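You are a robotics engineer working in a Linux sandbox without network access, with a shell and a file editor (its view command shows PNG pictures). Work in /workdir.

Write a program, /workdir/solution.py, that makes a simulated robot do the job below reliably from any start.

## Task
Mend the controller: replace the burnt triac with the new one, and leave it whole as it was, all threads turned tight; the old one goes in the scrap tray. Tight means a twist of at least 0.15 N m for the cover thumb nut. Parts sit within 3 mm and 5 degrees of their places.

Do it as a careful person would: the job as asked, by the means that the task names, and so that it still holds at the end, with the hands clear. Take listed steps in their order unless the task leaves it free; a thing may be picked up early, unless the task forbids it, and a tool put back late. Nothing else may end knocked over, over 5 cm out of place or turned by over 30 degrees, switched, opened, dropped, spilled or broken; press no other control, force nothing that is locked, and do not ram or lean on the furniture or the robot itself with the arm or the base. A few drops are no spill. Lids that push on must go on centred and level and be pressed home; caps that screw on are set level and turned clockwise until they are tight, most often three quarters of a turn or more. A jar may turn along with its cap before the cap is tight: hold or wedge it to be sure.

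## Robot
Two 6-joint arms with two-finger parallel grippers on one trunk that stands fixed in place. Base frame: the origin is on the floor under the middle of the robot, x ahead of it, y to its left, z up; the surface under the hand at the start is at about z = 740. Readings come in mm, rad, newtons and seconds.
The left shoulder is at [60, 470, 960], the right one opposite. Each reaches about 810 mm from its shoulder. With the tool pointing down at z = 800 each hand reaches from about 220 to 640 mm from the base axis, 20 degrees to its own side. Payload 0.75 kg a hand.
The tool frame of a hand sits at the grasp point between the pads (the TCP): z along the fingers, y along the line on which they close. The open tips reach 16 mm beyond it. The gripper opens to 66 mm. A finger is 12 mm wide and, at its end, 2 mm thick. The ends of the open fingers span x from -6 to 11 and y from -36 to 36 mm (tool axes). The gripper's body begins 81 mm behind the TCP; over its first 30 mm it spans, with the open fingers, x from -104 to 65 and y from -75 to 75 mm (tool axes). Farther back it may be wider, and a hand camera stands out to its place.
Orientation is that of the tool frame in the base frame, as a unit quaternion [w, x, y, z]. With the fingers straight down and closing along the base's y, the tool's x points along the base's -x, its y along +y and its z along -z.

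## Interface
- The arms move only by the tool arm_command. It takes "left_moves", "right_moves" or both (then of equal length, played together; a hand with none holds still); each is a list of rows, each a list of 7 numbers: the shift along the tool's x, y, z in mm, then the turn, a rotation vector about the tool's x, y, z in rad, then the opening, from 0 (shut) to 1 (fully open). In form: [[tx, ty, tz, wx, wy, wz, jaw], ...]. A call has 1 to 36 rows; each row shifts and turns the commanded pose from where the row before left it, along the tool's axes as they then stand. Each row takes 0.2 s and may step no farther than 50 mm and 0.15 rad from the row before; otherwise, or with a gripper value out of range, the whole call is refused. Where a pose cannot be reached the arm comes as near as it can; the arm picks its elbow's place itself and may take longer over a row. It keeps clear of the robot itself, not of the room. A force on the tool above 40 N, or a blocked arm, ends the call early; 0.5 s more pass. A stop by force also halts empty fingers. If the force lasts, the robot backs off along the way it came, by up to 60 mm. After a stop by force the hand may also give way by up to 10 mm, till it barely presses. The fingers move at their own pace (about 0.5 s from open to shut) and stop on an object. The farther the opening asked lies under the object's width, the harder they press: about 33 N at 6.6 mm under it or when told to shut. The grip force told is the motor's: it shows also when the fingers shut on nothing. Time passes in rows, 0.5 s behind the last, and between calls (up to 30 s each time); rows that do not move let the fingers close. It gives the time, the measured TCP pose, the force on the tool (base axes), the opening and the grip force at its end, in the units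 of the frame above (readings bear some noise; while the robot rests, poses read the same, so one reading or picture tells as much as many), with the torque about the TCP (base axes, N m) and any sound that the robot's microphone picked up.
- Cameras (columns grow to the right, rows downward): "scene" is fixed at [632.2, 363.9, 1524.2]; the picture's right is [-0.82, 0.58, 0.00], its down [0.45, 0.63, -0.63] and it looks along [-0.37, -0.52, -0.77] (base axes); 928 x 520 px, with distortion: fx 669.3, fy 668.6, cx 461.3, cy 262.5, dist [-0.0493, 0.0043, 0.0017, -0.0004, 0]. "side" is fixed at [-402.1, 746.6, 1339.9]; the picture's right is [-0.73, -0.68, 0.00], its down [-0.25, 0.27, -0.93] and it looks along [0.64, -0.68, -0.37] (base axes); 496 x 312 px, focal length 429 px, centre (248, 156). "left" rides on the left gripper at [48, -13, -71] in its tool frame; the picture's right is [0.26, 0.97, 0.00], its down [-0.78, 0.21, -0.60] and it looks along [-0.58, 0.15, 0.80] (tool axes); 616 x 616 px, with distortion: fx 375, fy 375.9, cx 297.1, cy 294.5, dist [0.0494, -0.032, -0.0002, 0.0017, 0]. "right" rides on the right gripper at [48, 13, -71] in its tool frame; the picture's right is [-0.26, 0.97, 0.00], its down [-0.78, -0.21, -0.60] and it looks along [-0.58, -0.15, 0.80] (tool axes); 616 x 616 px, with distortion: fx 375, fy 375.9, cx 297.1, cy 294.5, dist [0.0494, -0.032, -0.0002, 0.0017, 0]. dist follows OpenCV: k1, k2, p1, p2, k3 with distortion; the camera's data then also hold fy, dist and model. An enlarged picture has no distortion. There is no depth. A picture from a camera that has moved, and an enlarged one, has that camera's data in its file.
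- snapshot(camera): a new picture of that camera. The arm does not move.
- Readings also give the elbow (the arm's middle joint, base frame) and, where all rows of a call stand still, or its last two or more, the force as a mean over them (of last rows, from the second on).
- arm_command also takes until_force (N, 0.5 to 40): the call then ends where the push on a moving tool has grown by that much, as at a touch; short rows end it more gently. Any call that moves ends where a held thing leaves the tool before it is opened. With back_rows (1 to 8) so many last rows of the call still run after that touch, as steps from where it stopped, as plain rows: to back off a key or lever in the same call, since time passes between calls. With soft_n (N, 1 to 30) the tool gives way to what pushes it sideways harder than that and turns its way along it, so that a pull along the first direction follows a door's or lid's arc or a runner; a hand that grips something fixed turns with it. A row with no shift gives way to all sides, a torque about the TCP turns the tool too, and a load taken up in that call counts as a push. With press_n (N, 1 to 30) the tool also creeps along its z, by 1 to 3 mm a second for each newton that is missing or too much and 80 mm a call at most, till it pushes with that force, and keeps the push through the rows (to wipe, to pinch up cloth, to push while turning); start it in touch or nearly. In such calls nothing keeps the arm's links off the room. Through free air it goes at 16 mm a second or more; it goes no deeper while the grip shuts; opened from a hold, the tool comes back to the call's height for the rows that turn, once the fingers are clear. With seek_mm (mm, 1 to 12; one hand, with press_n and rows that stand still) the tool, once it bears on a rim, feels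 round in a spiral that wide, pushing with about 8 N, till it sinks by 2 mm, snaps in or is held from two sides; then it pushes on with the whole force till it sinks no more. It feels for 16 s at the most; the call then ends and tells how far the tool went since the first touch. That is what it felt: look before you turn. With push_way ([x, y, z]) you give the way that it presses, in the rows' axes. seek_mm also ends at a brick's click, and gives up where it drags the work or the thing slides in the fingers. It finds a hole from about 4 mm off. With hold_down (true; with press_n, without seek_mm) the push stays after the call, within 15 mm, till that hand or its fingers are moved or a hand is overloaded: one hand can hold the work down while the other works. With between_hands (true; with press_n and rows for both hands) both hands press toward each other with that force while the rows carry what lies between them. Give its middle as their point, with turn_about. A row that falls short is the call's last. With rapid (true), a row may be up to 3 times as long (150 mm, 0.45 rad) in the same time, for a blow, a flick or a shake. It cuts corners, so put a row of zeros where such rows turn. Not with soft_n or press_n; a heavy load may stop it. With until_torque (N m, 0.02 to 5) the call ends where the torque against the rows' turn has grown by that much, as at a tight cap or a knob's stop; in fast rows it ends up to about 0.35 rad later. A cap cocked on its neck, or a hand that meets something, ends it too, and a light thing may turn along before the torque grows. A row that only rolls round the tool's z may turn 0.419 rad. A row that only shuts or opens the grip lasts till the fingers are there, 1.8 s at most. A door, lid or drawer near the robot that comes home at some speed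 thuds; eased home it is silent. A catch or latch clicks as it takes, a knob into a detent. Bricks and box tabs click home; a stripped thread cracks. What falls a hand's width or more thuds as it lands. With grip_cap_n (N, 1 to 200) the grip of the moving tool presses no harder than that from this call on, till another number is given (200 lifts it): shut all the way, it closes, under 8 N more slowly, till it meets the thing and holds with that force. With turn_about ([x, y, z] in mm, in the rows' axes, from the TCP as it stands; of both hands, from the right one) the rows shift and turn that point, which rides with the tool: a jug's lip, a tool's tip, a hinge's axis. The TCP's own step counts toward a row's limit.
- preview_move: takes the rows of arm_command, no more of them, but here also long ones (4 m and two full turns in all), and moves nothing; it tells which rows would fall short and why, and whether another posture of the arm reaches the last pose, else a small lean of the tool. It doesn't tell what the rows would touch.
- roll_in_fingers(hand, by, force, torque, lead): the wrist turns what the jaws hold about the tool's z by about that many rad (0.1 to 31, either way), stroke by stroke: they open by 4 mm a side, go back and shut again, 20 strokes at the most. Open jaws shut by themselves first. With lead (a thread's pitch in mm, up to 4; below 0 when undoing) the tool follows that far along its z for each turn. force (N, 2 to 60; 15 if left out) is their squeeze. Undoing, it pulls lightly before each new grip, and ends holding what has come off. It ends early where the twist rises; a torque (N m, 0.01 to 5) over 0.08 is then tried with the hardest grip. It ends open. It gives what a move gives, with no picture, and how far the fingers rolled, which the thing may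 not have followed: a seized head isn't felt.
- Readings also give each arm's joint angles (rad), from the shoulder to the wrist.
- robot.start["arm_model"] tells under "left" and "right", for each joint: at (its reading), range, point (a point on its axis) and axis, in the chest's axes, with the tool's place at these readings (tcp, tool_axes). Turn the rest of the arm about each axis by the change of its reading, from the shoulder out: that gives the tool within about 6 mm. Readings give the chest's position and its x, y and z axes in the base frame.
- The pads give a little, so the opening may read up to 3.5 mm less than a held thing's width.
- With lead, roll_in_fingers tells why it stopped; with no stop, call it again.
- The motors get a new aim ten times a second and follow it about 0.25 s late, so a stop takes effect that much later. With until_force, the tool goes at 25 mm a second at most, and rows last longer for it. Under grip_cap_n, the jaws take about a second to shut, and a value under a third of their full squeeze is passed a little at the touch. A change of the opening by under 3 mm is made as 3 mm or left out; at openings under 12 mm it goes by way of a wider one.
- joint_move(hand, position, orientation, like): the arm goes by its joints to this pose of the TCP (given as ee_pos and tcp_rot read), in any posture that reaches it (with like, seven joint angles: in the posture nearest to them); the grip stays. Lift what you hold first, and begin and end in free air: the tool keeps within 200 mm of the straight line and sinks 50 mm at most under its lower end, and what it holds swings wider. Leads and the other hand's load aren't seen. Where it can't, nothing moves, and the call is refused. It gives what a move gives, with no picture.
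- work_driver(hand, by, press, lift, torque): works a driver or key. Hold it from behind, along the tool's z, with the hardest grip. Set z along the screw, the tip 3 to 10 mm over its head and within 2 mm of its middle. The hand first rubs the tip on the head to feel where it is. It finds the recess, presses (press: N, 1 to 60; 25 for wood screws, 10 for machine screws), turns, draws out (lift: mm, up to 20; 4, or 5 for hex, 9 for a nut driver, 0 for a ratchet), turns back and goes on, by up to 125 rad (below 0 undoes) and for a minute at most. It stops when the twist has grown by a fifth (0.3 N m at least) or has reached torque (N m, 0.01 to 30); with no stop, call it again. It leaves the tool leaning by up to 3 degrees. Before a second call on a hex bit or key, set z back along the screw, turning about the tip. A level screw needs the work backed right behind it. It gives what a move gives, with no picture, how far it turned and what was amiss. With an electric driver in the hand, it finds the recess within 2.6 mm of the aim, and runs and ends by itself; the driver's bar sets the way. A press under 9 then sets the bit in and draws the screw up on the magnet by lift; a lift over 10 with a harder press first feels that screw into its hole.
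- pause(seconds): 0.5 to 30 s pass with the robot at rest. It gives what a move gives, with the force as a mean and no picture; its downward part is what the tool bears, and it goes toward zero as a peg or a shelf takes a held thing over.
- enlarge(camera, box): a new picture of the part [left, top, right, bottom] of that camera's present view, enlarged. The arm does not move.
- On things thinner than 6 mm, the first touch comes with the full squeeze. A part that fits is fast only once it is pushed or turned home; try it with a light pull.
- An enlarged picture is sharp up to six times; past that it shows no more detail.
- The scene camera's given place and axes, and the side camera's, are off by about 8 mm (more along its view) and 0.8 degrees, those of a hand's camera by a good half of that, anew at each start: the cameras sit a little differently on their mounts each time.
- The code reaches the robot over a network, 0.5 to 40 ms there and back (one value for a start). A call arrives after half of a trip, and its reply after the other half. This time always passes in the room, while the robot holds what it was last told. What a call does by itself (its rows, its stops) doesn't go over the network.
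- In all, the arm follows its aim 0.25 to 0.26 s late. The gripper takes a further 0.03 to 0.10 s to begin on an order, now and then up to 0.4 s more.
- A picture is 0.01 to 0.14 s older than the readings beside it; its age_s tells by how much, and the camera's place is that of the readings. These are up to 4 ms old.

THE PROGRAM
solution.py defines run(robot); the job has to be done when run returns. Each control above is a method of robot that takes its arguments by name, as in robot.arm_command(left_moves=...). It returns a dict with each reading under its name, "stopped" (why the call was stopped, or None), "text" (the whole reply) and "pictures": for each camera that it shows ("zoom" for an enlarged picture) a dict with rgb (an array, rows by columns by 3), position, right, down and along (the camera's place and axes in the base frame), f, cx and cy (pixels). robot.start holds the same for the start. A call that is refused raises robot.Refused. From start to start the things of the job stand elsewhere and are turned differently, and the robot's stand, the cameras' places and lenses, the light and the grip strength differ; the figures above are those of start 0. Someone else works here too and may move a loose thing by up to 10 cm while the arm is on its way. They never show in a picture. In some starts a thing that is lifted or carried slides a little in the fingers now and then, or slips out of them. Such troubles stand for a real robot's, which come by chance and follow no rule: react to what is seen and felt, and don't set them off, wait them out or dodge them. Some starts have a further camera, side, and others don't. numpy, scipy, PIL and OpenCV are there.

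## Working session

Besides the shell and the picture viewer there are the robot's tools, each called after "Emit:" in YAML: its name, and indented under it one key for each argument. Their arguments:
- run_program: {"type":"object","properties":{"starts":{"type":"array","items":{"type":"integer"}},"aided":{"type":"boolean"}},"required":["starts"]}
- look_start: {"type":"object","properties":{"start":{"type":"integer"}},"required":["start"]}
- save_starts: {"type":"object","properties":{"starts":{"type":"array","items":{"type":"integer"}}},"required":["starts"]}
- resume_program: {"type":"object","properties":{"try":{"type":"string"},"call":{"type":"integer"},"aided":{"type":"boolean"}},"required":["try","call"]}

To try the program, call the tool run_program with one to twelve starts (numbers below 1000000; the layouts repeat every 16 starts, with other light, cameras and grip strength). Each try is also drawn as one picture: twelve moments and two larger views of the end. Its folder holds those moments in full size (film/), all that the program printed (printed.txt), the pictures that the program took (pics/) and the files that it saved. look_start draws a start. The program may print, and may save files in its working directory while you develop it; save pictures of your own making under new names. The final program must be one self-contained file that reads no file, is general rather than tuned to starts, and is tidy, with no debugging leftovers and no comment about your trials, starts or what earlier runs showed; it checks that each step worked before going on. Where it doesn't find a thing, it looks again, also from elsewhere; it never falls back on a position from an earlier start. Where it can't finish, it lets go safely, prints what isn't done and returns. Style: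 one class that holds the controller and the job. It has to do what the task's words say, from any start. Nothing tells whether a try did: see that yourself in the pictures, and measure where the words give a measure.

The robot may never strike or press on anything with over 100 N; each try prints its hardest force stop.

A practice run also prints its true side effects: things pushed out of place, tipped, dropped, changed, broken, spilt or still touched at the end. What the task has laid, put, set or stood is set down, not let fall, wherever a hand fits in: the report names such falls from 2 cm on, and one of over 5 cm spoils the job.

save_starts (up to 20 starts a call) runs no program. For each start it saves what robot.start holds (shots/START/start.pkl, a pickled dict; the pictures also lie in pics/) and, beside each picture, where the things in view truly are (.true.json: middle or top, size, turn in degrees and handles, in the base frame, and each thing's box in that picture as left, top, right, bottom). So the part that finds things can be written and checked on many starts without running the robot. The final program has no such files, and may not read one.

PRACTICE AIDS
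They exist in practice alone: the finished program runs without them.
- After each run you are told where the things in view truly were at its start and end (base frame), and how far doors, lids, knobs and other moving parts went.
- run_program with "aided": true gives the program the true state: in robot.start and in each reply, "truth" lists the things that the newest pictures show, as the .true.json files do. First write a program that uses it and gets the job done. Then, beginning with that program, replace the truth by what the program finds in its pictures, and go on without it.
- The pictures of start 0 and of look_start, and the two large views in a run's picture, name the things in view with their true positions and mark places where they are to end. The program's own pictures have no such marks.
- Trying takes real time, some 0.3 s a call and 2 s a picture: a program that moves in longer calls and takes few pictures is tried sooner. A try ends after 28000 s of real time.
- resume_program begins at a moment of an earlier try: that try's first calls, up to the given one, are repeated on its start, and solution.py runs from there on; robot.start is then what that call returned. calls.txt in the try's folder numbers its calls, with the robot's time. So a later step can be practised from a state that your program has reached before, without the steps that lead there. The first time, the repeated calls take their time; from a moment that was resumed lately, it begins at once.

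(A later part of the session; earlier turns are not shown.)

```bash
cd /workdir; cat src/shapes.py src/arm.py
```

```text
# ---------------------------------------------------------------- the things, in mm
# Frames are upright. The controller's: origin on the mat under its middle, x from its
# labelled front to its back, y along it and away from the knob's end.

COVER_TOP = 44.2
COVER_HALF = (29.0, 78.0)
COVER_THICK = 9.5
STUDS = (-66.0, 66.0)
STUD_TOP = 51.8
SHAFT, SHAFT_TOP = -26.0, 60.0
RIM_TOP = 35.5
SOCKET, SOCKET_TOP, SEAT = 30.0, 14.0, 9.5
KNOB_MIDDLE = 55.4
STROKE = 5.7                                   # rad that the wrist can roll
NUT_PITCH, NUT_TRAVEL = 1.0, 37.0               # mm a turn; rad from the thread's start to the seat
TIGHT, TARGET_TWIST = 0.15, 0.27               # N m
MAT_HALF, MAT_MIDDLE = (104.8, 274.5), (-44.8, 0.0, 0.0)
STRIPS = ((62.0, -114.8), (62.0, -214.6))      # middles, in the mat's frame
STRIP_TOP = 12.0
COVER_REST = (60.0, -170.0, STRIP_TOP + COVER_THICK / 2)
TRIAC_HALF = np.array([8.0, 15.0, 11.5])       # across its plates, along it, and up to its lettered top
TRAY_HALF, TRAY_FLOOR = np.array([50.0, 40.0, 9.0]), 4.0
TIP = 16.0                                     # fingertips, along the tool's z
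TIPS = np.array([3.6, 0.0, TIP])               # the point between them
FULL_OPENING = 66.0


def finger_corners(side, opening):
    """Front and back of the tip's inner edge, the tip's outer front corner, and two edge directions."""
    def placed(p):
        return np.array(p) * [1, side, 1] + [0, side * opening / 2, 0]
    return (placed([8.57, -0.18, TIP]), placed([-1.3, -0.18, TIP]), placed([8.57, 1.76, TIP]),
            np.array([0.2, 0.434 * side, -1]), np.array([-0.353, 0.097 * side, -1]))


def finger_outline(side, opening):
    front, back, outer, front_way, back_way = finger_corners(side, opening)
    return np.vstack([line(front, back, back + 9 * back_way, DARK, 0.6, 0.8),
                      line(outer, outer + 26 * front_way, back, DARK, 1, 0.8),
                      line(back, back + 26 * back_way, front, DARK, 1, 0.8)])


def finger_hull(side, opening):
    front, back, outer, front_way, back_way = finger_corners(side, opening)
    return np.array([front, back, outer, outer + 72 * front_way, back + 72 * back_way,
                     front + 72 * np.array([0.2, 0.097 * side, -1])])


def mat_outline(eye):
    parts = [polygon(rectangle(*MAT_HALF, 0), GREEN, 5)]
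    parts += [polygon(rectangle(29.8, 4.9, STRIP_TOP) + [x, y, 0], BRIGHT, 3, 1.5) for x, y in STRIPS]
    return np.vstack(parts)


def cover_outline(eye):
    """The cover, in the controller's frame."""
    top = rectangle(*COVER_HALF, COVER_TOP)
    sign = [[-1.9, 8.4, COVER_TOP], [-1.9, 35.5, COVER_TOP], [15.7, 21.95, COVER_TOP]]
    parts = [polygon(top, BRIGHT, 1.8), polygon(sign, YELLOW, 1.0)]
    for a, b in zip(top, np.roll(top, -1, 0)):
        out = unit(np.cross(b - a, UP))
        if unit(eye - (a + b) / 2) @ out > 0.25:
            parts.append(line(a - COVER_THICK * UP, b - COVER_THICK * UP, a, ANY, 3))
    return np.vstack(parts)


def nut_outline(eye):
    top = circle(6.5 * UP, 11.3, YELLOW, 56)
    top[top[:, :2] @ eye[:2] > 0, 9:] = ANY
    return np.vstack([top, circle(6.5 * UP, 4.02, DARK, 28)])


def knob_outline(eye):
    """The far side of its shoulder, the near side of its foot, and the groove in its top."""
    shoulder, foot = circle(8.05 * UP, 16.2, DARK, 56), circle(-9.5 * UP, 17.0, DARK, 56)
    return np.vstack([shoulder[shoulder[:, :2] @ eye[:2] < 17 ** 2], foot[foot[:, :2] @ eye[:2] > 17 ** 2],
                      circle(9.45 * UP, 13.56, DARK, 24)])


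def block_outline(eye, half, rounding, tone, step=1.2, trim=2.0):
    """Silhouette of a block with rounded edges, about its middle."""
    parts = []
    for k, along in enumerate(np.eye(3)):
        across = [(k + 1) % 3, (k + 2) % 3]
        for signs in ((1, 1), (1, -1), (-1, 1), (-1, -1)):
            if (eye[across] * signs > half[across]).sum() == 1 and half[k] > trim:
                p = np.zeros(3)
                p[across] = (half[across] - rounding) * signs
                out = unit(np.cross(along, eye - p))
                p += rounding * out * np.sign(out @ p)
                parts.append(line(p - along * half[k], p + along * half[k], 0 * p, tone, step, trim))
    return np.vstack(parts)


def triac_outline(eye):
    parts = [block_outline(eye, TRIAC_HALF, 1.0, BLUE)]
    if abs(eye[0]) - TRIAC_HALF[0] > 0.25 * np.linalg.norm(eye):
        plate = rectangle(6.4, 9.95, 8.2 * np.sign(eye[0]))[:, ::-1] + 3.0 * UP
        parts.append(polygon(plate, YELLOW, 1.2))
    return np.vstack(parts)


def burnt_outline(eye):
    return block_outline(eye, TRIAC_HALF, 1.0, ANY)


def tray_outline(eye):
    return block_outline(eye, TRAY_HALF, 2.0, RED, 3, 12)


def housing_outline(eye):
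    """The open housing: the skyline of its rim, the pot, the studs' ends and the socket's ends."""
    parts = [circle([0, SHAFT, 24.0], 11.85, BRIGHT, 40), circle([0, SHAFT, SHAFT_TOP], 2.95, ANY, 12)]
    parts += [circle([0, y, STUD_TOP], 2.0, ANY, 10) for y in STUDS]
    rim = rectangle(27.55, 76.5, RIM_TOP - 1.5)
    for a, b in zip(rim, np.roll(rim, -1, 0)):
        up = unit(np.cross(b - a, eye - a))
        up *= 1.5 * np.sign(up[2])
        parts.append(line(a + up, b + up, a, BRIGHT, 2, 4))
    return np.vstack(parts)


def moved(shape, T):
    """The shape of a thing that stands at T, as a shape in the outer frame."""
    def outline(eye):
        rows = shape(apply(inverse(T), eye))
        return np.hstack([apply(T, rows[:, :3]), rows[:, 3:6] @ T[:3, :3].T, rows[:, 6:9] @ T[:3, :3].T, rows[:, 9:]])
    return outline


def closed_outline(eye):
    """The controller with its cover, nuts and knob."""
    parts = [cover_outline(eye), moved(knob_outline, pose([0, SHAFT, KNOB_MIDDLE]))(eye)[::2]]
    return np.vstack(parts + [moved(nut_outline, pose([0, y, COVER_TOP + 6.5]))(eye)[::3] for y in STUDS])


def make_thing(name, shape, half, colour, seat=None, turns=0):
    """A part, with its frame at its middle. seat: its place in the controller. turns: how many
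    different looks it has as it is turned round; 0 for a round thing."""
    return SimpleNamespace(name=name, shape=shape, half=np.array(half, float), colour=colour, turns=turns,
                           seat=None if seat is None else pose(seat), fitted=seat is not None, pose=None,
                           missing=False, turned=0.0)


def corners(half):
    return np.array([[x, y, z] for x in (-1, 1) for y in (-1, 1) for z in (-1, 1)]) * half


def box_distance(points, T, half):
    """Least distance of points from a box; below zero inside it."""
    beyond = np.abs(apply(inverse(T), points)) - half
    return (np.linalg.norm(np.maximum(beyond, 0), axis=1) + np.minimum(beyond.max(1), 0)).min()


def box_points(half, step):
    """Points all over a box."""
    axes = [np.linspace(-h, h, int(2 * h / step) + 2) for h in half]
    points = np.stack(np.meshgrid(*axes), -1).reshape(-1, 3)
    return points[(np.abs(points) >= half).any(1)]


HAND_BODY = np.vstack([box_points([84.5, 75, 15], 18) + [-19.5, 0, -96], box_points([12, 30, 15], 18) + [-108, 0, -135],
                       box_points([20, 35, 10], 18) + [50, 0, -80]])


def hand_points(opening):
    """Points on the fingers and the gripper's body, in the tool's frame."""
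    parts = [HAND_BODY]
    for side in (-1, 1):
        front, back, outer, front_way, back_way = finger_corners(side, opening)
        along = np.r_[0:40:4, 40:90:8][:, None]
        parts += [outer + along * front_way, back + along * back_way, front + along * [0.2, 0.097 * side, -1]]
    return np.vstack(parts)


def resting(T):
    """The pose nearest to T in which one of the thing's axes is upright."""
    axis = T[:3, np.abs(T[2, :3]).argmax()]
    tip = np.cross(axis * np.sign(axis[2]), UP)
    return pose(T[:3, 3], rot(unit(tip) * np.arcsin(min(np.linalg.norm(tip), 1))) @ T[:3, :3])


def half_height(thing, T):
    return np.abs(T[2, :3]) @ thing.half


def width_in(thing, grasp):
    """Width of a thing between the fingers."""
    return 2 * (thing.half[np.abs(grasp[:3, 1]).argmax()] if thing.turns else thing.half[0])


def locate(view, shape, guess, spread, reach=24, turns=(0,), scales=(1,), middle=(0, 0, 0)):
    """Pose of a thing near a guessed one (base frame), how well it fits, and how much of it is in sight.

    spread: how far the guess may be off, along and about the thing's own axes (mm, rad).
    """
    T = inverse(view.pose) @ guess
    spread = np.array(spread, float)
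    per_mm = view.f[0] / np.linalg.norm(apply(T, middle))
    reaches = np.round(np.maximum([6, 4, 3, 2, 2], per_mm * np.array([1.3, 0.9, 0.6, 0.5, 0.5])))
    starts = []
    for turn in turns:
        for scale in scales:
            S = T @ pose(middle) @ flat(0 * UP, turn) @ pose(-np.array(middle))
            S[:3, 3] += (scale - 1) * apply(S, middle)
            starts += [(score, shift, S) for score, shift in best_shifts(view, shape(inverse(S)[:3, 3]), S, reach)]
    starts.sort(key=lambda s: -s[0])
    best = None
    for score, shift, S in starts[:3]:
        if best and score < 0.75 * starts[0][0]:
            break
        centre = apply(S, middle)
        uv = project(view, centre)
        before, after = unit(rays(view, [uv, uv + shift]))
        S = pose((after - before) * np.linalg.norm(centre)) @ S
        offset = inverse(T) @ S
        x, (seen,) = fit_outlines([(view, shape, lambda x: T @ twist(x))],
                                  np.r_[offset[:3, 3], rotvec(offset[:3, :3])], lambda x: x / spread, reaches)
        if best is None or seen[0] * seen[1] > best.fit * best.seen:
            best = SimpleNamespace(pose=guess @ twist(x), fit=seen[0], seen=seen[1])
    return best


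def locate_thing(view, thing, guess, spread, reach=24, turns=(0,)):
    """Like locate, for a thing at rest; spread and turns go by the base's axes."""
    turned = pose(0 * UP, guess[:3, :3])
    found = locate(view, moved(thing.shape, turned), pose(guess[:3, 3]), spread, reach, turns)
    found.pose = found.pose @ turned
    return found


def colours(view):
    """Green-over-red, green-over-blue and brightness (all logarithmic), balanced on the mat; and the mat."""
    a, b = view.log[..., 1] - view.log[..., 0], view.log[..., 1] - view.log[..., 2]
    light = view.log[..., 1]
    greenish = cv2.erode(((a > 0.11) & (b > 0.0) & (b < 0.5) & (light > 3.9)).astype(np.uint8), np.ones((5, 5))) > 0
    if greenish.sum() > 300:
        greenish &= a > np.percentile(a[greenish], 85) - 0.12
        a, b = a - np.median(a[greenish]) + 0.3, b - np.median(b[greenish]) + 0.22
        light = light - np.median(light[greenish])
    else:
        light = light - 4.7
    return a, b, light, (a > 0.17) & (a < 0.5) & (b > 0.08) & (b < 0.38) & (light > -0.9)


def is_cream(a, b, light):
    return (a > -0.16) & (a < 0.1) & (b < 0.36) & (light > 0.2)


def is_black(a, b, light):
    return (a < 0.15) & (b < 0.35) & (b > -0.2) & (light < -0.15)


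def is_burnt(a, b, light):
    return (a < 0.13) & (a > -0.42) & (b < 0.4) & (b > -0.2) & (light < 0.4)


def is_brass(a, b, light):
    return (a < -0.08) & (b > 0.66)


def is_blue(a, b, light):
    return (a > 0.2) & (b < -0.18)


def is_orange(a, b, light):
    return (a < -0.42) & (a + b < 0.08)


def blobs(mask, least=20, clean=3):
    """Pixels (u, v) of each connected patch of a mask, the largest first."""
    mask = cv2.morphologyEx(mask.astype(np.uint8), cv2.MORPH_OPEN, np.ones((clean, clean)))
    count, labels, stats, _ = cv2.connectedComponentsWithStats(mask)
    order = [k for k in np.argsort(-stats[:, 4]) if k and stats[k, 4] >= least]
    return [np.argwhere(labels == k)[:, ::-1].astype(float) for k in order[:12]]


def footprint(points):
    """Middle, short side, long side and the yaw of the short side, of the least box round points."""
    (x, y), (w, h), angle = cv2.minAreaRect(points[:, :2].astype(np.float32))
    return np.array([x, y]), min(w, h), max(w, h), np.radians(angle) + (np.pi / 2 if w > h else 0)


# ---------------------------------------------------------------- arm model

DOWN = np.diag([-1.0, 1.0, -1.0])
WRIST_REACH = 599.0                             # shoulder to wrist, with the elbow still bent
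SERVO_BAND = np.array([4.3, 12.5, 5.5, 2.2, 3.0, 6.5]) / 1000      # friction, as joint lag in rad
SERVO_SCATTER = np.array([1.0, 2.0, 2.0, 1.0, 1.2, 2.5]) / 1000
SERVO_STIFFNESS = np.array([150.0, 260.0, 260.0, 46.0, 95.0, 15.0])  # N m per rad


def make_arm(side, start):
    model = start['arm_model'][side]
    chest = square_up(pose(start['chest position'], np.array(start['chest axes']).T))
    used = [k for k, (low, high) in enumerate(model['range']) if high > low]
    arm = SimpleNamespace(
        side=side, used=used, zero=np.array(model['at'])[used], limits=np.array(model['range'])[used],
        points=apply(chest, np.array(model['point'])[used]),
        axes=unit(np.array(model['axis'])[used] @ chest[:3, :3].T),
        tool=square_up(chest @ pose(model['tcp'], np.array(model['tool_axes']).T)),
        errors=np.zeros(12), jaw=1.0, synced=False, held=None, hold=None, width=None,
        servo=np.c_[np.zeros(6), SERVO_BAND],
        doubt=np.array([np.diag([0.005, 0.3 * band]) ** 2 for band in SERVO_BAND]))
    arm.spin = np.sign(arm.axes[5] @ arm.tool[:3, 2])
    take_readings(arm, start)
    arm.aim = arm.read.copy()
    arm.lens = make_view(start['pictures'][side])
    arm.told_mount = inverse(arm.read) @ arm.lens.told
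    arm.mount = arm.told_mount
    return arm


def take_readings(arm, reply):
    arm.q = np.array(reply[arm.side + '_joint angles'])[arm.used]
    arm.read = pose(reply[arm.side + '_ee_pos'], chain(arm, arm.q)[0][:3, :3])
    arm.opening = reply[arm.side + '_grip_width']
    arm.force = np.array(reply[arm.side + '_contact_force'])
    arm.moment = np.array(reply[arm.side + '_moment'])


def chain(arm, q):
    """Tool pose, joint axes and points on them, at these joint angles."""
    R, t = np.eye(3), np.zeros(3)
    axes, points = np.empty((6, 3)), np.empty((6, 3))
    for k in range(6):
        axes[k], points[k] = R @ arm.axes[k], R @ arm.points[k] + t
        turn = rot(arm.axes[k] * (q[k] - arm.zero[k]))
        t = t + R @ (arm.points[k] - turn @ arm.points[k])
        R = R @ turn
    return pose(t, R) @ arm.tool, axes, points


def jacobian(arm, q):
    T, axes, points = chain(arm, q)
    return np.vstack([np.cross(axes, T[:3, 3] - points).T, axes.T])


def true_pose(arm, q, errors=None):
    """Where the tool is at these readings, given the joints' offsets and the shoulder's misplacement."""
    errors = arm.errors if errors is None else errors
    return pose(arm.points[1]) @ twist(errors[6:]) @ pose(-arm.points[1]) @ chain(arm, q + errors[:6])[0]


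def corrected(arm, read):
    """The true pose that goes with a read pose near the present one."""
    return true_pose(arm, arm.q) @ inverse(chain(arm, arm.q)[0]) @ read


def pose_gap(A, B):
    """Shift and turn (base axes) from pose A to pose B."""
    return np.r_[B[:3, 3] - A[:3, 3], rotvec(B[:3, :3] @ A[:3, :3].T)]


def solve(arm, T, q):
    """Readings at which the tool is truly at T, or as near as the arm gets."""
    q = np.array(q, float)
    weight = np.array([1, 1, 1, 100, 100, 100.0])
    low, high = arm.limits[:, 0] + 0.03, arm.limits[:, 1] - 0.03
    low[2] = 0.36
    for _ in range(40):
        J = jacobian(arm, q + arm.errors[:6]) * weight[:, None]
        gap = pose_gap(true_pose(arm, q), T) * weight
        step = np.linalg.solve(J.T @ J + 2 * np.eye(6), J.T @ gap)
        stuck = ((q <= low) & (step < 0)) | ((q >= high) & (step > 0))
        if stuck.any():
            J[:, stuck] = 0
            step = np.linalg.solve(J.T @ J + 2 * np.eye(6), J.T @ gap)
        q = np.clip(q + step * min(1, 0.25 / max(np.abs(step).max(), 1e-9)), low, high)
        if np.abs(step).max() < 1e-4:
            break
    return q


def posture(arm, T):
    """Rough readings for a pose, with the elbow up and the wrist not flipped."""
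    T = within_reach(arm, T)
    wrist = apply(T @ inverse(arm.tool), arm.points[4])
    q = np.array([arm.zero[0], 0.5, 1.3, 0, 1.2, 0])
    for _ in range(12):
        _, axes, points = chain(arm, q)
        J = np.cross(axes[:3], points[4] - points[:3]).T
        q[:3] += np.clip(np.linalg.solve(J.T @ J + 500 * np.eye(3), J.T @ (wrist - points[4])), -0.4, 0.4)
    tool, axes, points = chain(arm, q)
    forearm = axes[3] * np.sign(axes[3] @ (points[4] - points[2]))
    bend, wanted = np.cross(forearm, tool[:3, 2]), np.cross(forearm, T[:3, 2])
    q[3] = np.arctan2(np.cross(bend, wanted) @ axes[3], bend @ wanted)
    q[4] = np.arccos(np.clip(forearm @ T[:3, 2], -1, 1))
    q[5] = arm.spin * yaw_of(inverse(chain(arm, q)[0]) @ T)
    return q


def sag(arm, q):
    """How far the joints come to rest beyond their aim, under the arm's own weight."""
    T, _, points = chain(arm, q)
    shoulder, elbow = points[1], points[2]
    hand = 0.75 * points[4] + 0.25 * T[:3, 3]
    out = unit((points[4] - shoulder) * [1, 1, 0])
    weight = np.array([0, 0.036 * (hand - shoulder) @ out + 0.018 * (elbow - shoulder) @ out,
                       0.044 * (hand - elbow) @ out, 0, -2, 0]) / 1000
    return weight + arm.servo[:, 0]


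def learn_servo(arm, lag, ways):
    """Update each joint's resting offset and friction from its lag after a move through free air."""
    for k in np.flatnonzero(np.abs(ways) > 0.99):
        h = np.array([1.0, -ways[k]])
        doubt = arm.doubt[k] + np.diag([0.0008, 0.0002]) ** 2
        gain = doubt @ h / (h @ doubt @ h + 0.003 ** 2)
        arm.servo[k] += gain * np.clip(lag[k], -0.015, 0.015)
        arm.servo[k, 1] = np.clip(arm.servo[k, 1], 0.3 * SERVO_BAND[k], 2.5 * SERVO_BAND[k])
        arm.doubt[k] = doubt - np.outer(gain, h @ doubt)


def best_change(arm, gap, weight, unweight, point):
    """Joint changes that close a small gap, leaving out the joints whose scatter would do more harm than good."""
    T, axes, points = chain(arm, arm.q)
    J = np.vstack([np.cross(axes, apply(T, point) - points).T, axes.T]) * weight[:, None]
    gap = gap / unweight * weight
    options = []
    for bits in range(64):
        used = (bits >> np.arange(6)) % 2 > 0
        change = np.zeros(6)
        change[used] = np.linalg.solve(J[:, used].T @ J[:, used] + 100 * np.eye(used.sum()), J[:, used].T @ gap)
        options.append((np.sum((gap - J @ change) ** 2) + np.sum((J * SERVO_SCATTER * used) ** 2), change))
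    return min(options, key=lambda option: option[0])[1]


def within_reach(arm, T, pivot=None, spare=0.0):
    """The pose T, leaned outward about a point as far as it takes for the arm to reach it."""
    pivot = T[:3, 3] if pivot is None else pivot
    shoulder = arm.points[1] + arm.errors[6:9]
    wrist = apply(inverse(arm.tool), arm.points[4])
    axis = unit(np.cross((T[:3, 3] - shoulder) * [1, 1, 0], UP))
    for lean in np.arange(0, 1.0, 0.005):
        leaned = pose(pivot, rot(axis * lean)) @ pose(-pivot) @ T
        if np.linalg.norm(apply(leaned, wrist) - shoulder) <= WRIST_REACH - spare:
            break
    return leaned


def path(arm, start, goal, step=35.0, turn=0.125):
    """Poses along a straight line, with the wrist rolling the way that its range allows."""
    roll = arm.spin * (posture(arm, goal)[5] - posture(arm, start)[5])
    gap = pose_gap(start, goal @ flat(0 * UP, -roll))
    count = int(max(np.linalg.norm(gap[:3]) / step, np.linalg.norm(gap[3:] + roll * start[:3, 2]) / turn)) + 1
    return [pose(start[:3, 3] + gap[:3] * share, rot(gap[3:] * share) @ start[:3, :3] @ rot(UP * roll * share))
            for share in np.arange(1, count + 1) / count]


def spare_reach(arm, T):
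    """How much farther the wrist could go from the shoulder."""
    wrist = apply(T @ inverse(arm.tool), arm.points[4])
    return WRIST_REACH - np.linalg.norm(wrist - arm.points[1] - arm.errors[6:9])


def tips_at(p, yaw=0.0, lean=0.0, x=3.6):
    """Tool pose with the fingertips at p, turned by yaw, and leaned about the line on which they close:
    above 0 with the camera uppermost. x is the tips' place along the tool's x."""
    return tool_at(p, yaw) @ pose(0 * UP, rot([0, lean, 0])) @ pose([-x, 0, -TIP])


def tool_at(p, yaw=0.0, lean=(0, 0, 0)):
    """Tool pose with the fingers down, turned by yaw, then leaned by a rotation vector."""
    return pose(p, rot(lean) @ rot(UP * yaw) @ DOWN)


# The tool's pose in the frame of the part that it holds.
KNOB_PULL = tips_at(-3.4 * UP, -np.pi / 2, 0.4, 3)
KNOB_GRASP = tips_at(-2.5 * UP)
NUT_GRASP = tips_at(-2.5 * UP, np.pi / 2, 0, 1)
COVER_GRASP = tips_at(-2.4 * UP, np.pi / 2)
TRIAC_GRASP = tips_at(2 * UP, np.pi / 2, 0.6)
```

```bash
cd /workdir; cat src/job.py
```

```text
class Mender:
    """Replaces the controller's triac."""

    def __init__(self, robot):
        self.robot = robot
        self.left, self.right = (make_arm(side, robot.start) for side in ('left', 'right'))
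        self.reply = robot.start
        self.level = 751.0          # height of the mat, until it is measured
        self.box = None             # the controller's pose
        self.home = None            # where it stood
        self.mat = None
        self.lost = False           # whether the controller has to be looked for
        self.heard = ''
        self.make_things()

    def make_things(self):
        cover_middle = COVER_TOP - COVER_THICK / 2
        self.cover = make_thing('cover', moved(cover_outline, pose(-cover_middle * UP)), [*COVER_HALF, COVER_THICK / 2],
                                is_cream, cover_middle * UP, 1)
        self.knob = make_thing('knob', knob_outline, [17, 17, 9.5], is_black, [0, SHAFT, KNOB_MIDDLE])
        self.nuts = [make_thing(name, nut_outline, [12, 12, 6.5], is_brass, [0, y, COVER_TOP + 6.5])
                     for name, y in zip(('right nut', 'left nut'), STUDS)]
        self.old = make_thing('burnt triac', burnt_outline, TRIAC_HALF, is_burnt, [0, SOCKET, SEAT + TRIAC_HALF[2]], 2)
        self.new = make_thing('new triac', triac_outline, TRIAC_HALF, is_blue, [0, SOCKET, SEAT + TRIAC_HALF[2]], 2)
        self.new.fitted = False
        self.tray = make_thing('tray', tray_outline, TRAY_HALF, is_orange, None, 2)
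        self.things = [self.cover, self.knob, *self.nuts, self.old, self.new, self.tray]

    # ------------------------------------------------------------ moving

    def call(self, name, **arguments):
        reply = getattr(self.robot, name)(**arguments)
        if 'left_ee_pos' in reply:
            self.reply = reply
            self.heard += ''.join(line for line in reply['text'].splitlines() if line.startswith('heard'))
            take_readings(self.left, reply)
            take_readings(self.right, reply)
        return reply

    def tool(self, arm):
        return corrected(arm, arm.read)

    def play(self, arm, aims, jaws=None, **options):
        """Send the arm's aim through these poses. Gives why it was stopped, or None."""
        rows, poses = [], []
        last = arm.aim
        for aim, jaw in zip(aims, jaws or [arm.jaw] * len(aims)):
            step = inverse(last) @ aim
            turn = rotvec(step[:3, :3])
            rolling = np.abs(np.r_[step[:3, 3], turn[:2]]).max() < 1e-7
            count = int(max(np.linalg.norm(step[:3, 3]) / 49.5, np.linalg.norm(turn) / (0.41 if rolling else 0.148))) + 1
            for k in range(1, count + 1):
                between = last @ pose(step[:3, 3] * k / count, rot(turn * k / count))
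                shift = inverse(poses[-1] if poses else arm.aim) @ between
                rows.append([round(float(v), 6) for v in (*shift[:3, 3], *(turn / count), jaw)])
                poses.append(between)
            last = aim
        for k in range(0, len(rows), 36):
            reply = self.call('arm_command', **{arm.side + '_moves': rows[k:k + 36]}, **options)
            arm.aim, arm.jaw = square_up(poses[k:k + 36][-1]), rows[k:k + 36][-1][6]
            if reply['stopped']:
                self.lose_aim(arm)
                return reply['stopped']
        return None

    def lose_aim(self, arm):
        """The robot has changed the arm's aim by itself: estimate it from the readings."""
        arm.aim, arm.synced = chain(arm, arm.q - sag(arm, arm.q))[0], False

    def sync(self, arm):
        """Set the arm's aim to a known pose close to where the arm is. Only in free air."""
        if not arm.synced:
            aim = chain(arm, arm.q - sag(arm, arm.q))[0]
            x, y, z, w = Rotation.from_matrix(aim[:3, :3]).as_quat()
            self.call('joint_move', hand=arm.side, position=[float(v) for v in aim[:3, 3]],
                      orientation=[float(v) for v in (w, x, y, z)])
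            arm.aim, arm.synced = aim, True

    def aim_for(self, arm, q, ways, push=None):
        """The aim that holds the joints at q, moving these ways against friction and pushing with a force (N)."""
        q_aim = q - sag(arm, q) + arm.servo[:, 1] * ways
        if push is not None:
            q_aim = q_aim + jacobian(arm, q)[:3].T @ push / 1000 / SERVO_STIFFNESS
        return chain(arm, q_aim)[0]

    def move(self, arm, *goals, step=35.0, turn=0.125, opening=None, free=True):
        """Take the tool along straight lines through true poses, with sag and friction allowed for."""
        if opening is not None:
            arm.jaw = float(np.clip(opening / FULL_OPENING, 0, 1))
        q, ways, aims = arm.q, np.zeros(6), []
        for start, goal in zip((self.tool(arm),) + goals, goals):
            for T in path(arm, start, goal, step, turn):
                before, q = q, solve(arm, within_reach(arm, T, spare=-2), q)
                ways = np.clip(ways + (q - before) / 0.002, -1, 1)
                aims.append(self.aim_for(arm, q, ways))
        stopped = self.play(arm, aims)
        if stopped:
            raise RuntimeError('the %s hand was stopped: %s' % (arm.side, stopped))
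        if free:
            learn_servo(arm, arm.q - q, ways)

    def settle(self, arm, goal, point=(0, 0, 0), within=0.5, tries=5, height=0.6):
        """Bring a point of the tool precisely to where it is at the goal, by the joints that do it best."""
        goal = within_reach(arm, goal, apply(goal, point), -3)
        weight = np.array([1, 1, height, 45, 45, 45])
        if np.linalg.norm(pose_gap(self.tool(arm), goal) * weight) > 5:
            self.move(arm, goal, step=12)
        for attempt in range(tries + 1):
            gap = pose_gap(self.tool(arm) @ pose(point), goal @ pose(point)) * weight
            if np.linalg.norm(gap) > 15:
                raise RuntimeError('the %s hand does not get to where it is sent' % arm.side)
            if attempt == tries or (np.hypot(*gap[:2]) < within and np.linalg.norm(gap[2:]) < 2.5 * within):
                break
            change = best_change(arm, gap, weight * [2, 2, 1, 1, 1, 1], weight, point)
            if not change.any():
                break
            q, ways = arm.q + change, np.sign(change)
            self.play(arm, [self.aim_for(arm, (arm.q + q) / 2, ways), self.aim_for(arm, q, ways)])
            learn_servo(arm, arm.q - q, ways)
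        if np.hypot(*gap[:2]) > 1.5 * within: log('settled', attempt, gap / weight * [1, 1, 1, 1000, 1000, 1000])
        return np.hypot(*gap[:2])

    def bear(self, arm, goal, push=(0, 0, 0), rows=3, **options):
        """Aim at a true pose close by, with a force (N, base axes) on top of what it takes to get there."""
        q = solve(arm, goal, arm.q)
        ways = np.clip((q - arm.q) / 0.001, -1, 1)
        return self.play(arm, [self.aim_for(arm, arm.q + (q - arm.q) * min(1, k / max(rows - 1, 1)), ways,
                                            np.array(push) * min(1, k / max(rows - 1, 1)))
                               for k in range(1, rows + 1)], **options)

    def relax(self, arm):
        """Aim at where the arm is, so that it presses on nothing."""
        self.play(arm, [self.aim_for(arm, arm.q, np.zeros(6))] * 2)

    def roll(self, arm, by, step=0.4, **options):
        """Turn the wrist alone, about the tool's z."""
        count = int(abs(by) / step) + 1
        return self.play(arm, [arm.aim @ flat(0 * UP, by * k / count) for k in range(1, count + 1)], **options)

    def grip(self, arm, opening):
        arm.jaw = float(np.clip(opening / FULL_OPENING, 0, 1))
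        self.play(arm, [arm.aim])

    def rise(self, arm, height, step=12.0):
        self.move(arm, raised(self.tool(arm), height), step=step, free=False)

    def feel_in(self, arm):
        """Press down lightly and feel round until the held part sinks into its place."""
        self.play(arm, [arm.aim] * 2, press_n=10, seek_mm=3, push_way=[float(v) for v in -self.tool(arm)[2, :3]])
        self.lose_aim(arm)

    # ------------------------------------------------------------ keeping clear

    def obstacles(self, but=()):
        """Boxes (pose, half sizes) round all that stands on the table."""
        if self.mat is None:
            return [(pose([500, 0, self.level]), [500, 600, 100])]
        top = 65.0 if self.knob.fitted else SHAFT_TOP
        boxes = [(self.box @ pose([0, 0, 22.1]), [29, 85, 22.1]), (self.box @ pose([0, SHAFT, top / 2]), [17, 17, top / 2])]
        boxes += [(self.box @ pose([0, y, 28.6]), [12, 12, 28.6]) for y in STUDS]
        boxes = [] if 'housing' in but else boxes
        boxes += [(self.mat @ pose([x, y, STRIP_TOP / 2]), [30, 5, STRIP_TOP / 2]) for x, y in STRIPS]
        boxes.append((self.mat @ pose([150, 0, -10], rot([0, 0.3, 0])) @ pose([50, 0, 140]), [50, 260, 140]))   # leaflet
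        boxes.append((pose([0, 0, 700]), [150, 600, 145]))                                        # the robot's stand
        return boxes + [(thing.pose, thing.half) for thing in self.things
                        if thing.pose is not None and not thing.fitted and thing.name not in but
                        and thing is not self.left.held and thing is not self.right.held]

    def room(self, points, but=()):
        return min(box_distance(points, T, np.array(half)) for T, half in self.obstacles(but))

    def clearance(self, arm, poses, opening=None, but=()):
        """How near the hand and its load come to anything, at these poses of the tool."""
        points = hand_points(arm.opening if opening is None else opening)
        if arm.held:
            points = np.vstack([points, apply(arm.hold, box_points(arm.held.half, 12))])
        return self.room(np.vstack([apply(T, points) for T in poses]), but)

    def travel(self, arm, goal, opening=None):
        """Go to a pose over all that is in the way, and no higher than that takes."""
        start = self.tool(arm)
        wide = max(arm.opening, opening or 0)
        enough = np.clip(self.clearance(arm, [start, goal], wide) - 1, 3, 14)
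        low, high = sorted([start[2, 3], goal[2, 3]])
        for height in np.r_[low, np.arange(low + 15, high + 200, 15)]:
            stops = [raised(T, max(height - T[2, 3], 0)) for T in (start, goal)]
            poses = path(arm, *stops, 12, 0.15)
            lowest = min(apply(T, HAND_BODY)[:, 2].min() for T in poses)
            if self.clearance(arm, poses, wide) > (enough if height == low else 14) and lowest > self.level + 10:
                break
        if stops[0][2, 3] > start[2, 3] and not arm.synced:
            self.move(arm, stops[0], free=False)
        self.sync(arm)
        way = [T for T, end in zip(stops, (self.tool(arm), goal)) if T[2, 3] > end[2, 3] + 4]
        self.move(arm, *way, goal, opening=opening)

    def withdraw(self, arm):
        self.travel(arm, tool_at([330, 230 if arm is self.left else -270, self.level + 220]))

    # ------------------------------------------------------------ looking

    def look(self, arm, around=None, width=None):
        """A picture from the hand, enlarged about a point of the base frame if one is given."""
        if around is None:
            view = arm.lens = make_view(self.call('snapshot', camera=arm.side)['pictures'][arm.side])
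        else:
            point = apply(inverse(self.tool(arm) @ arm.mount), around)
            half = np.clip(0.5 * width / point[2] * arm.lens.f[0], 55, arm.lens.size.min() / 2)
            middle = np.clip(project(arm.lens, point), half, arm.lens.size - half)
            box = [int(v) for v in (*(middle - half), *(middle + half))]
            view = make_view(self.call('enlarge', camera=arm.side, box=box)['pictures']['zoom'])
        view.tool = corrected(arm, view.told @ inverse(arm.told_mount))
        view.pose = view.tool @ arm.mount
        view.opening = arm.opening
        self.hide_fingers(arm, view)
        view.clear = view.hidden
        if arm.held:
            view.hidden = view.hidden + hull_mask(view, apply(inverse(arm.mount) @ arm.hold, corners(arm.held.half + 2)))
        return view

    def hide_fingers(self, arm, view):
        view.hidden = sum(hull_mask(view, apply(inverse(arm.mount), finger_hull(side, view.opening)), 5)
                          for side in (-1, 1))

    def calibrate_camera(self, arm):
        """Find how the camera sits on the hand, from the fingertips at two openings."""
        views = []
        for opening in (40, FULL_OPENING):
            self.grip(arm, opening)
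            views.append(self.look(arm, apply(self.tool(arm), [4, 0, TIP]), 105))
            views[-1].hidden = 0 * views[-1].hidden
        fingers = [(view, finger_outline(side, view.opening)) for view in views for side in (-1, 1)]
        mount = arm.told_mount
        for reach in (90, 30):
            tips = [(view, rows[8, :3], project(view, apply(inverse(mount), rows[8, :3]))
                     + best_shifts(view, rows, inverse(mount), reach)[0][1]) for view, rows in fingers]
            shift = least_squares(lambda x: np.concatenate([
                project(view, apply(inverse(pose(x) @ mount), tip)) - uv for view, tip, uv in tips]),
                np.zeros(3), loss='soft_l1', f_scale=3).x
            mount = pose(shift) @ mount

        def seat(x):
            return pose(arm.told_mount[:3, 3] + x[:3], rot(x[3:]) @ arm.told_mount[:3, :3])

        parts = [(view, lambda eye, rows=rows: rows, lambda x: inverse(seat(x))) for view, rows in fingers]
        x, seen = fit_outlines(parts, np.r_[mount[:3, 3] - arm.told_mount[:3, 3], 0, 0, 0],
                               lambda x: x / [2, 2, 2, 0.003, 0.003, 0.003], (12, 8, 5, 3, 2, 2))
        log('camera', arm.side, x[:3], x[3:] * 1000, np.array(seen)[:, 0])
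        if min(fit for fit, _ in seen) < 0.5:
            return False
        arm.mount = seat(x)
        return True

    def controller_outline(self, eye):
        if not self.cover.fitted:
            return housing_outline(eye)
        return closed_outline(eye) if all(t.fitted for t in [self.knob, *self.nuts]) else cover_outline(eye)

    def spot_controller(self, view):
        """The controller's pose in a wide view, or None."""
        a, b, light, green = colours(view)
        patches = blobs(green & (view.hidden == 0), 400)
        if not patches:
            return None
        hull = np.zeros_like(view.hidden)
        cv2.fillConvexPoly(hull, cv2.convexHull(np.vstack(patches[:3]).astype(np.int32)), 1)
        hull = cv2.dilate(hull, np.ones((25, 25)))
        best = None
        for patch in blobs((hull > 0) & is_cream(a, b, light), 200)[:4]:
            middle, short, long, yaw = footprint(on_level(view, patch, self.level + COVER_TOP))
            if not (35 < short < 110 and 100 < long < 210):
                continue
            for heading in (yaw, yaw + np.pi):
                found = locate(view, self.controller_outline, flat([*middle, self.level], heading),
                               [30, 30, 30, .04, .04, .1], 24, (-0.06, 0, 0.06), (0.94, 1, 1.06), COVER_TOP * UP)
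                log('controller?', found.fit, found.seen, found.pose[:3, 3], yaw_of(found.pose))
                if found.seen > 0.7 and found.fit > 0.5 and (best is None or found.fit > best.fit):
                    best = found
        return best and best.pose

    def find_controller(self):
        """Look for the controller from one lookout after another. Gives the view that shows it."""
        arm = self.right
        for x, y in ((330, -90), (390, -60), (290, -10), (390, -170), (290, -200), (350, 30)):
            self.travel(arm, within_reach(arm, tool_at([x, y, self.level + 250]), spare=15))
            view = self.look(arm)
            found = self.spot_controller(view)
            if found is not None:
                top = apply(found, COVER_TOP * UP)
                self.box, self.lost = flat([*top[:2], self.level], yaw_of(found)), False
                return view, found
        raise RuntimeError('the controller is not to be found')

    def see_workplace(self, view, rough):
        """Fit the closed controller and the mat together. Gives the controller's pose as this view has it."""
        found = locate(view, closed_outline, self.box, [12, 12, 12, .03, .03, .05], 50 if rough else 24,
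                       (-0.05, 0, 0.05) if rough else (0,), (0.95, 1, 1.05) if rough else (1,), COVER_TOP * UP)
        if found.fit < 0.5 or found.seen < 0.5:
            return None
        T = inverse(view.pose) @ found.pose
        mat = inverse(self.box) @ self.mat
        parts = [(view, closed_outline, lambda x: T @ twist(x)),
                 (view, mat_outline, lambda x: T @ twist(x) @ mat @ flat([x[6], x[7], 0], x[8]))]
        x, seen = fit_outlines(parts, np.zeros(9), lambda x: x / [9, 9, 9, .05, .05, .05, .3, .3, .002],
                               (10, 6, 4, 3, 2, 2))
        log('workplace', np.ravel(seen), x[6:])
        if seen[1][0] > 0.6:
            self.mat = self.mat @ flat([x[6], x[7], 0], x[8])
        return found.pose @ twist(x) if seen[0][0] > 0.5 else None

    def calibrate_arm(self, arm, stations, fix_box):
        """Look at the controller from several poses, and fit the arm's reading errors to what is seen."""
        sightings = []
        for k, (offset, distance, yaw, lean) in enumerate(stations):
            T = tool_at(apply(self.box, np.add(offset, COVER_TOP * UP)), yaw + yaw_of(self.box), lean)
            self.move(arm, within_reach(arm, T @ pose(-distance * UP), spare=15))
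            view = self.look(arm)
            box = self.see_workplace(view, len(sightings) < 2)
            if box is None:
                continue
            read = view.told @ inverse(arm.told_mount)
            sightings.append((arm.q, inverse(chain(arm, arm.q)[0]) @ read, inverse(box) @ view.tool))
            start = self.box

            def box_at(x):
                return start if fix_box else flat(start[:3, 3] + x[12:15], yaw_of(start) + x[15])

            def residuals(x):
                gaps = [pose_gap(true_pose(arm, q, x[:12]) @ rest, box_at(x) @ tool) for q, rest, tool in sightings]
                spread = np.r_[.012, .015, .015, .035, .025, .025, 6, 6, 6, .008, .008, .004, 50, 50, 30, .1]
                return np.r_[(np.array(gaps) / [.7, .7, .7, .005, .005, .006]).ravel(), x / spread]

            x, left = minimise(residuals, np.r_[arm.errors, np.zeros(4)], 3)
            arm.errors, box = x[:12], box_at(x)
            self.mat, self.box, self.level = box @ inverse(self.box) @ self.mat, box, box[2, 3]
        log('arm', arm.side, len(sightings), arm.errors * [*[1000] * 6, 1, 1, 1, 1000, 1000, 1000],
            'rms', left[:-16].reshape(-1, 6).std(0), 'box', self.box[:3, 3], yaw_of(self.box))
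        if len(sightings) < 4:
            raise RuntimeError('the %s camera does not find the controller' % arm.side)

    def survey(self):
        """Calibrate both cameras, find the controller and the mat, and calibrate both arms."""
        right, left = self.right, self.left
        for arm, y in ((left, 200), (right, -90)):
            self.sync(arm)
            for x, yaw in ((330, 0), (380, 0.6), (300, -0.6)):
                self.move(arm, tool_at([x, y, self.level + 250], yaw))
                if self.calibrate_camera(arm):
                    break
            else:
                raise RuntimeError('the %s camera does not make out the fingertips' % arm.side)
        view, seen = self.find_controller()
        mat = locate(view, mat_outline, seen @ pose(MAT_MIDDLE), [30, 30, 1, .005, .005, .1], 60)
        log('mat', mat.fit, mat.seen, pose_gap(seen @ pose(MAT_MIDDLE), mat.pose))
        if mat.fit < 0.5:
            raise RuntimeError('the mat is not round the controller')
        self.mat = self.box @ flat((inverse(seen) @ mat.pose)[:3, 3] * [1, 1, 0], yaw_of(inverse(seen) @ mat.pose))
        self.calibrate_arm(right, [((-20, -10, 0), 190, 0, (0, 0, 0)), ((-30, -60, 0), 130, -0.9, (0, 0, 0)),
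                                   ((-10, 20, 0), 90, 0, (0.1, -0.1, 0)), ((-70, -40, 0), 120, 0.2, (0, -0.4, 0)),
                                   ((-40, 0, 0), 120, 1.2, (0.35, 0, 0)), ((0, -30, 0), 90, 1.5, (0, 0, 0)),
                                   ((-40, -70, 0), 130, 0.5, (-0.15, 0.1, 0))], False)
        self.withdraw(right)
        self.calibrate_arm(left, [((-30, 30, 0), 190, 0, (-0.2, -0.1, 0)), ((-70, 60, 0), 130, -0.6, (0, 0, 0)),
                                  ((-10, 40, 0), 110, 0.2, (-0.6, 0, 0)), ((-30, 30, 0), 110, -1.3, (-0.5, -0.2, 0)),
                                  ((-60, 30, 0), 120, -0.2, (-0.1, -0.4, 0))], True)
        self.home = self.box
```

```bash
cd /workdir; cat src/work.py
```

```text
    # ------------------------------------------------------------ finding things

    def see_controller(self, arm, near, ignore=0.0):
        """Measure the controller anew, so that its pose is truest at a point (own frame).
        From a poor viewpoint, shifts up to some millimetres can be ignored."""
        found = locate(self.look(arm), self.controller_outline, self.box, [4, 4, 2, .01, .01, .04], 30, (0, -0.05, 0.05))
        log('controller', found.fit, found.seen, pose_gap(self.box, found.pose) * [1, 1, 1, 57, 57, 57])
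        if found.fit < 0.45 or found.seen < 0.25:
            self.lost = True
            raise RuntimeError('the controller is not where it was')
        ends = [[0, y, RIM_TOP] for y in STUDS]
        if np.abs(apply(found.pose, ends) - apply(self.box, ends))[:, :2].max() > ignore:
            self.box = flat(apply(found.pose, near), yaw_of(found.pose)) @ pose(-np.array(near, float))
        for thing in self.things:
            if thing.fitted:
                thing.pose = self.box @ thing.seat

    def find_again(self, arm, thing):
        """Measure a loose thing anew, near where it was."""
        size = 2 * np.linalg.norm(thing.half)
        view = self.look(arm, thing.pose[:3, 3], size + 45)
        reach = int(min(16 * view.f[0] / np.linalg.norm(view.pose[:3, 3] - thing.pose[:3, 3]), 110))
        found = locate_thing(view, thing, thing.pose, [8, 8, 1.5, .01, .01, .3 if thing.turns else .001], reach,
                             (0, -0.15, 0.15) if thing.turns else (0,))
        log('sight', thing.name, found.fit, found.seen, pose_gap(thing.pose, found.pose) * [1, 1, 1, 57, 57, 57])
        if found.fit < 0.55 or found.seen < 0.4:
            thing.missing = True
            raise RuntimeError('the %s is not where it was' % thing.name)
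        thing.pose = resting(found.pose)

    def spot(self, view, thing):
        """The pose of a thing that lies anywhere in a wide view, or None."""
        mask = thing.colour(*colours(view)[:3]) & (view.hidden == 0)
        mask = cv2.morphologyEx(mask.astype(np.uint8), cv2.MORPH_CLOSE, np.ones((7, 7)))
        rests = [np.eye(3)]
        if thing in (self.new, self.old):
            rests = [rot([0, -np.pi / 2, 0]), np.eye(3), rot([np.pi / 2, 0, 0]), rot([0, np.pi, 0])]
        others = [t.pose[:3, 3] for t in self.things if t.colour is thing.colour and t is not thing and t.pose is not None]
        best = None
        for patch in blobs(mask, 120, 5):
            points = on_level(view, patch, self.level + thing.half.min())
            middle, short, long, yaw = footprint(points)
            if not (1.2 * thing.half.min() < short and 1.3 * thing.half.max() < long < 2.8 * np.linalg.norm(thing.half)):
                continue
            if np.hypot(*(middle - self.mat[:2, 3])) > 420 or any(np.hypot(*(middle - p[:2])) < 15 for p in others):
                continue
            for R in rests:
                guess = pose([*middle, self.level + half_height(thing, pose(0 * UP, R))], rot(UP * yaw * (thing.turns > 0)) @ R)
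                turns = np.arange(0, 6.28, np.pi / 18) if thing.turns else (0,)
                found = locate_thing(view, thing, guess, [10, 10, 3, .01, .01, 9 if thing.turns else .001], 14, turns)
                log('  spot', thing.name, middle, short, long, found.fit, found.seen)
                if found.fit > 0.65 and found.seen > 0.55 and (best is None or found.fit > best.fit + 0.05):
                    best = found
        return best and resting(best.pose)

    def search(self, arm, thing, near):
        """Look for a thing round a place, from one lookout after another."""
        thing.missing = True
        for x, y in ((-40, 0), (-120, 0), (-70, 100), (-70, -100), (20, 60), (20, -60), (-150, 130), (-150, -130)):
            p = [np.clip(near[0] + x, 270, self.mat[0, 3] + 40), near[1] + y, self.level + 160]
            self.travel(arm, within_reach(arm, tool_at(p), spare=15), None if arm.held else FULL_OPENING)
            found = self.spot(self.look(arm), thing)
            if found is not None:
                thing.pose, thing.missing = found, False
                log('found', thing.name, thing.pose[:3, 3], np.degrees(rotvec(thing.pose[:3, :3])))
                return
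        raise RuntimeError('the %s is not to be found' % thing.name)

    # ------------------------------------------------------------ taking and putting

    def close_on(self, arm, goal, width, above=20.0):
        """Lower the open hand to a pose, and shut it on something of this width."""
        self.move(arm, raised(goal, above), step=20)
        self.settle(arm, raised(goal, above), TIPS, 1.5, 2)
        self.move(arm, goal, step=8)
        self.settle(arm, goal, TIPS, 0.8, 3)
        self.relax(arm)
        self.grip(arm, 0)
        log('gripped', arm.opening)
        if not width - 4.5 < arm.opening < width + 1.5:
            self.grip(arm, min(width + 14, FULL_OPENING))
            self.move(arm, raised(goal, above), free=False)
            raise RuntimeError('the %s hand closed to %.0f mm on a thing of %.0f mm' % (arm.side, arm.opening, width))

    def note_hold(self, arm, thing, grasp):
        """The thing is in the hand: squared by the fingers, and otherwise as it stood."""
        off = inverse(self.tool(arm)) @ thing.pose @ grasp
        arm.hold = twist([off[0, 3], 0, off[2, 3], 0, rotvec(off[:3, :3])[1], 0]) @ inverse(grasp)
        arm.held, arm.width, thing.fitted = thing, arm.opening, False

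    def take(self, arm, thing, grasp):
        """Pick up a loose thing. grasp: the tool's pose in the thing's frame."""
        width, height = width_in(thing, grasp), 2 * half_height(thing, thing.pose)
        self.travel(arm, raised(thing.pose @ grasp, height + 20), min(width + 14, FULL_OPENING))
        self.find_again(arm, thing)
        self.close_on(arm, thing.pose @ grasp, width, height + 2)
        self.note_hold(arm, thing, grasp)
        self.rise(arm, 15)

    def check_hold(self, arm):
        """Measure how the held thing sits in the fingers."""
        thing = arm.held
        if arm.opening > arm.width - 5:
            view = self.look(arm, apply(self.tool(arm) @ arm.hold, 0 * UP), 2 * np.linalg.norm(thing.half) + 25)
            view.hidden = view.clear
            found = locate(view, moved(thing.shape, pose(-TIPS) @ arm.hold), view.tool @ pose(TIPS),
                           [4, 0.3, 3, .01, .2, .01], 60, middle=arm.hold[:3, 3] - TIPS)
            slip = inverse(view.tool @ pose(TIPS)) @ found.pose
            log('hold', thing.name, found.fit, found.seen, pose_gap(np.eye(4), slip) * [1, 1, 1, 57, 57, 57])
            if found.fit > 0.45:
                arm.hold = pose(TIPS) @ slip @ pose(-TIPS) @ arm.hold
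                return
        raise RuntimeError('the %s has slipped' % thing.name)

    def hover_with(self, arm, goal, height):
        """Carry the held thing to a height over its goal."""
        self.travel(arm, raised(goal, height) @ inverse(arm.hold))
        self.check_hold(arm)

    def let_go(self, arm, height):
        thing = arm.held
        self.relax(arm)
        thing.pose, arm.held = resting(self.tool(arm) @ arm.hold), None
        self.grip(arm, arm.width + 13)
        self.rise(arm, height)

    def put_down(self, arm, goal):
        """Set the held thing down, at a pose in which it just touches."""
        thing = arm.held
        self.hover_with(arm, goal, 16)
        tool = goal @ inverse(arm.hold)
        self.move(arm, raised(tool, 6), step=8)
        self.settle(arm, raised(tool, 6), TIPS, 1.5, 1)
        self.bear(arm, raised(tool, -1.5), -2 * UP, 4)
        log('put', thing.name, pose_gap(tool, self.tool(arm)) * [1, 1, 1, 57, 57, 57])
        self.let_go(arm, 2 * half_height(thing, goal) + 18)
        thing.pose[2, 3] = goal[2, 3] - half_height(thing, goal) + half_height(thing, thing.pose)

    # ------------------------------------------------------------ choosing grasps and places

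    def feasible(self, arm, thing, tool, grasp):
        """Room that the open hand has at a pose of the tool; below zero if the arm can't take it well."""
        if spare_reach(arm, raised(tool, 40)) < 15:
            return -1
        q = posture(arm, tool)
        if abs(q[5]) > 2.7 or abs(q[3]) > 1.3 or not 0.35 < q[4] < 2.05:
            return -1
        return self.room(apply(tool, hand_points(width_in(thing, grasp) + 14)), [thing.name])

    def best_grasp(self, arm, thing, start, tools):
        """Room and grasp for the first of these tool poses that has plenty of room, or else for the roomiest."""
        best = (-99, None)
        for tool in tools:
            grasp = inverse(start) @ tool
            best = max(best, (self.feasible(arm, thing, tool, grasp), grasp), key=lambda plan: plan[0])
            if best[0] > 8:
                break
        return best

    def top_grasp(self, arm, thing, start):
        """A grasp from above, leaned outward if the reach calls for it."""
        yaws = [np.arctan2(start[1, k], start[0, k]) + turn for k in (1, 0, 2) if abs(start[2, k]) < 0.7
                for turn in (-np.pi / 2, np.pi / 2)]
        yaws = sorted(yaws[:2], key=np.cos, reverse=True) + yaws[2:]
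        p = start[:3, 3] - 2 * UP
        return self.best_grasp(arm, thing, start, (within_reach(arm, tips_at(p, yaw), p, 20) for yaw in yaws))

    def triac_grasp(self, start):
        """The grasp that brings the new triac on: by its faces if it stands, else one that can tip it up."""
        if start[2, 2] > 0.7:
            return self.best_grasp(self.left, self.new, start, [start @ TRIAC_GRASP])
        ways = [start[:3, 2]] if start[2, 2] > -0.7 else [start[:3, 0], -start[:3, 0]]
        tools = [tips_at(start[:3, 3] - 1.5 * UP, np.arctan2(-way[1], -way[0]), -0.73) for way in ways]
        return self.best_grasp(self.left, self.new, start, tools)

    def triac_place(self, grasp, R):
        """A place and a turn for the triac, held at orientation R, with room for this grasp and the next."""
        thing = self.new
        height = self.level + half_height(thing, pose(0 * UP, R))
        spots = [apply(self.mat, [x, y, 0])[:2] for x in range(-75, 50, 20) for y in range(70, 251, 20)]
        best = (4, None)
        for p in sorted(spots, key=lambda p: np.hypot(*(p - thing.pose[:2, 3]))):
            if self.room([[*p, height]], [thing.name]) < 30:
                continue
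            for turn in sorted(np.arange(-np.pi, np.pi, np.pi / 8), key=abs):
                goal = pose([*p, height], rot(UP * turn) @ R)
                room = self.feasible(self.left, thing, goal @ grasp, grasp)
                if room > best[0]:
                    room = min(room, self.triac_grasp(resting(goal))[0])
                    best = max(best, (room, goal), key=lambda plan: plan[0])
                if best[0] > 15:
                    return goal
        if best[1] is None:
            raise RuntimeError('there is no room to turn the new triac')
        return best[1]

    def fetch_new_triac(self):
        """Stand the new triac up, and take it by its faces."""
        arm, thing = self.left, self.new
        for _ in range(6):
            start = thing.pose
            room, grasp = self.triac_grasp(start)
            log('plan', start[2, 2], room)
            if room < 6:
                grasp, R = self.top_grasp(arm, thing, start)[1], start[:3, :3]
            elif start[2, 2] > 0.7:
                return self.take(arm, thing, grasp)
            else:
                R = rot((start @ grasp)[:3, 1] * 1.38) @ start[:3, :3]
            goal = self.triac_place(grasp, R)
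            self.take(arm, thing, grasp)
            self.put_down(arm, goal)
        raise RuntimeError('the new triac does not stand up')
```

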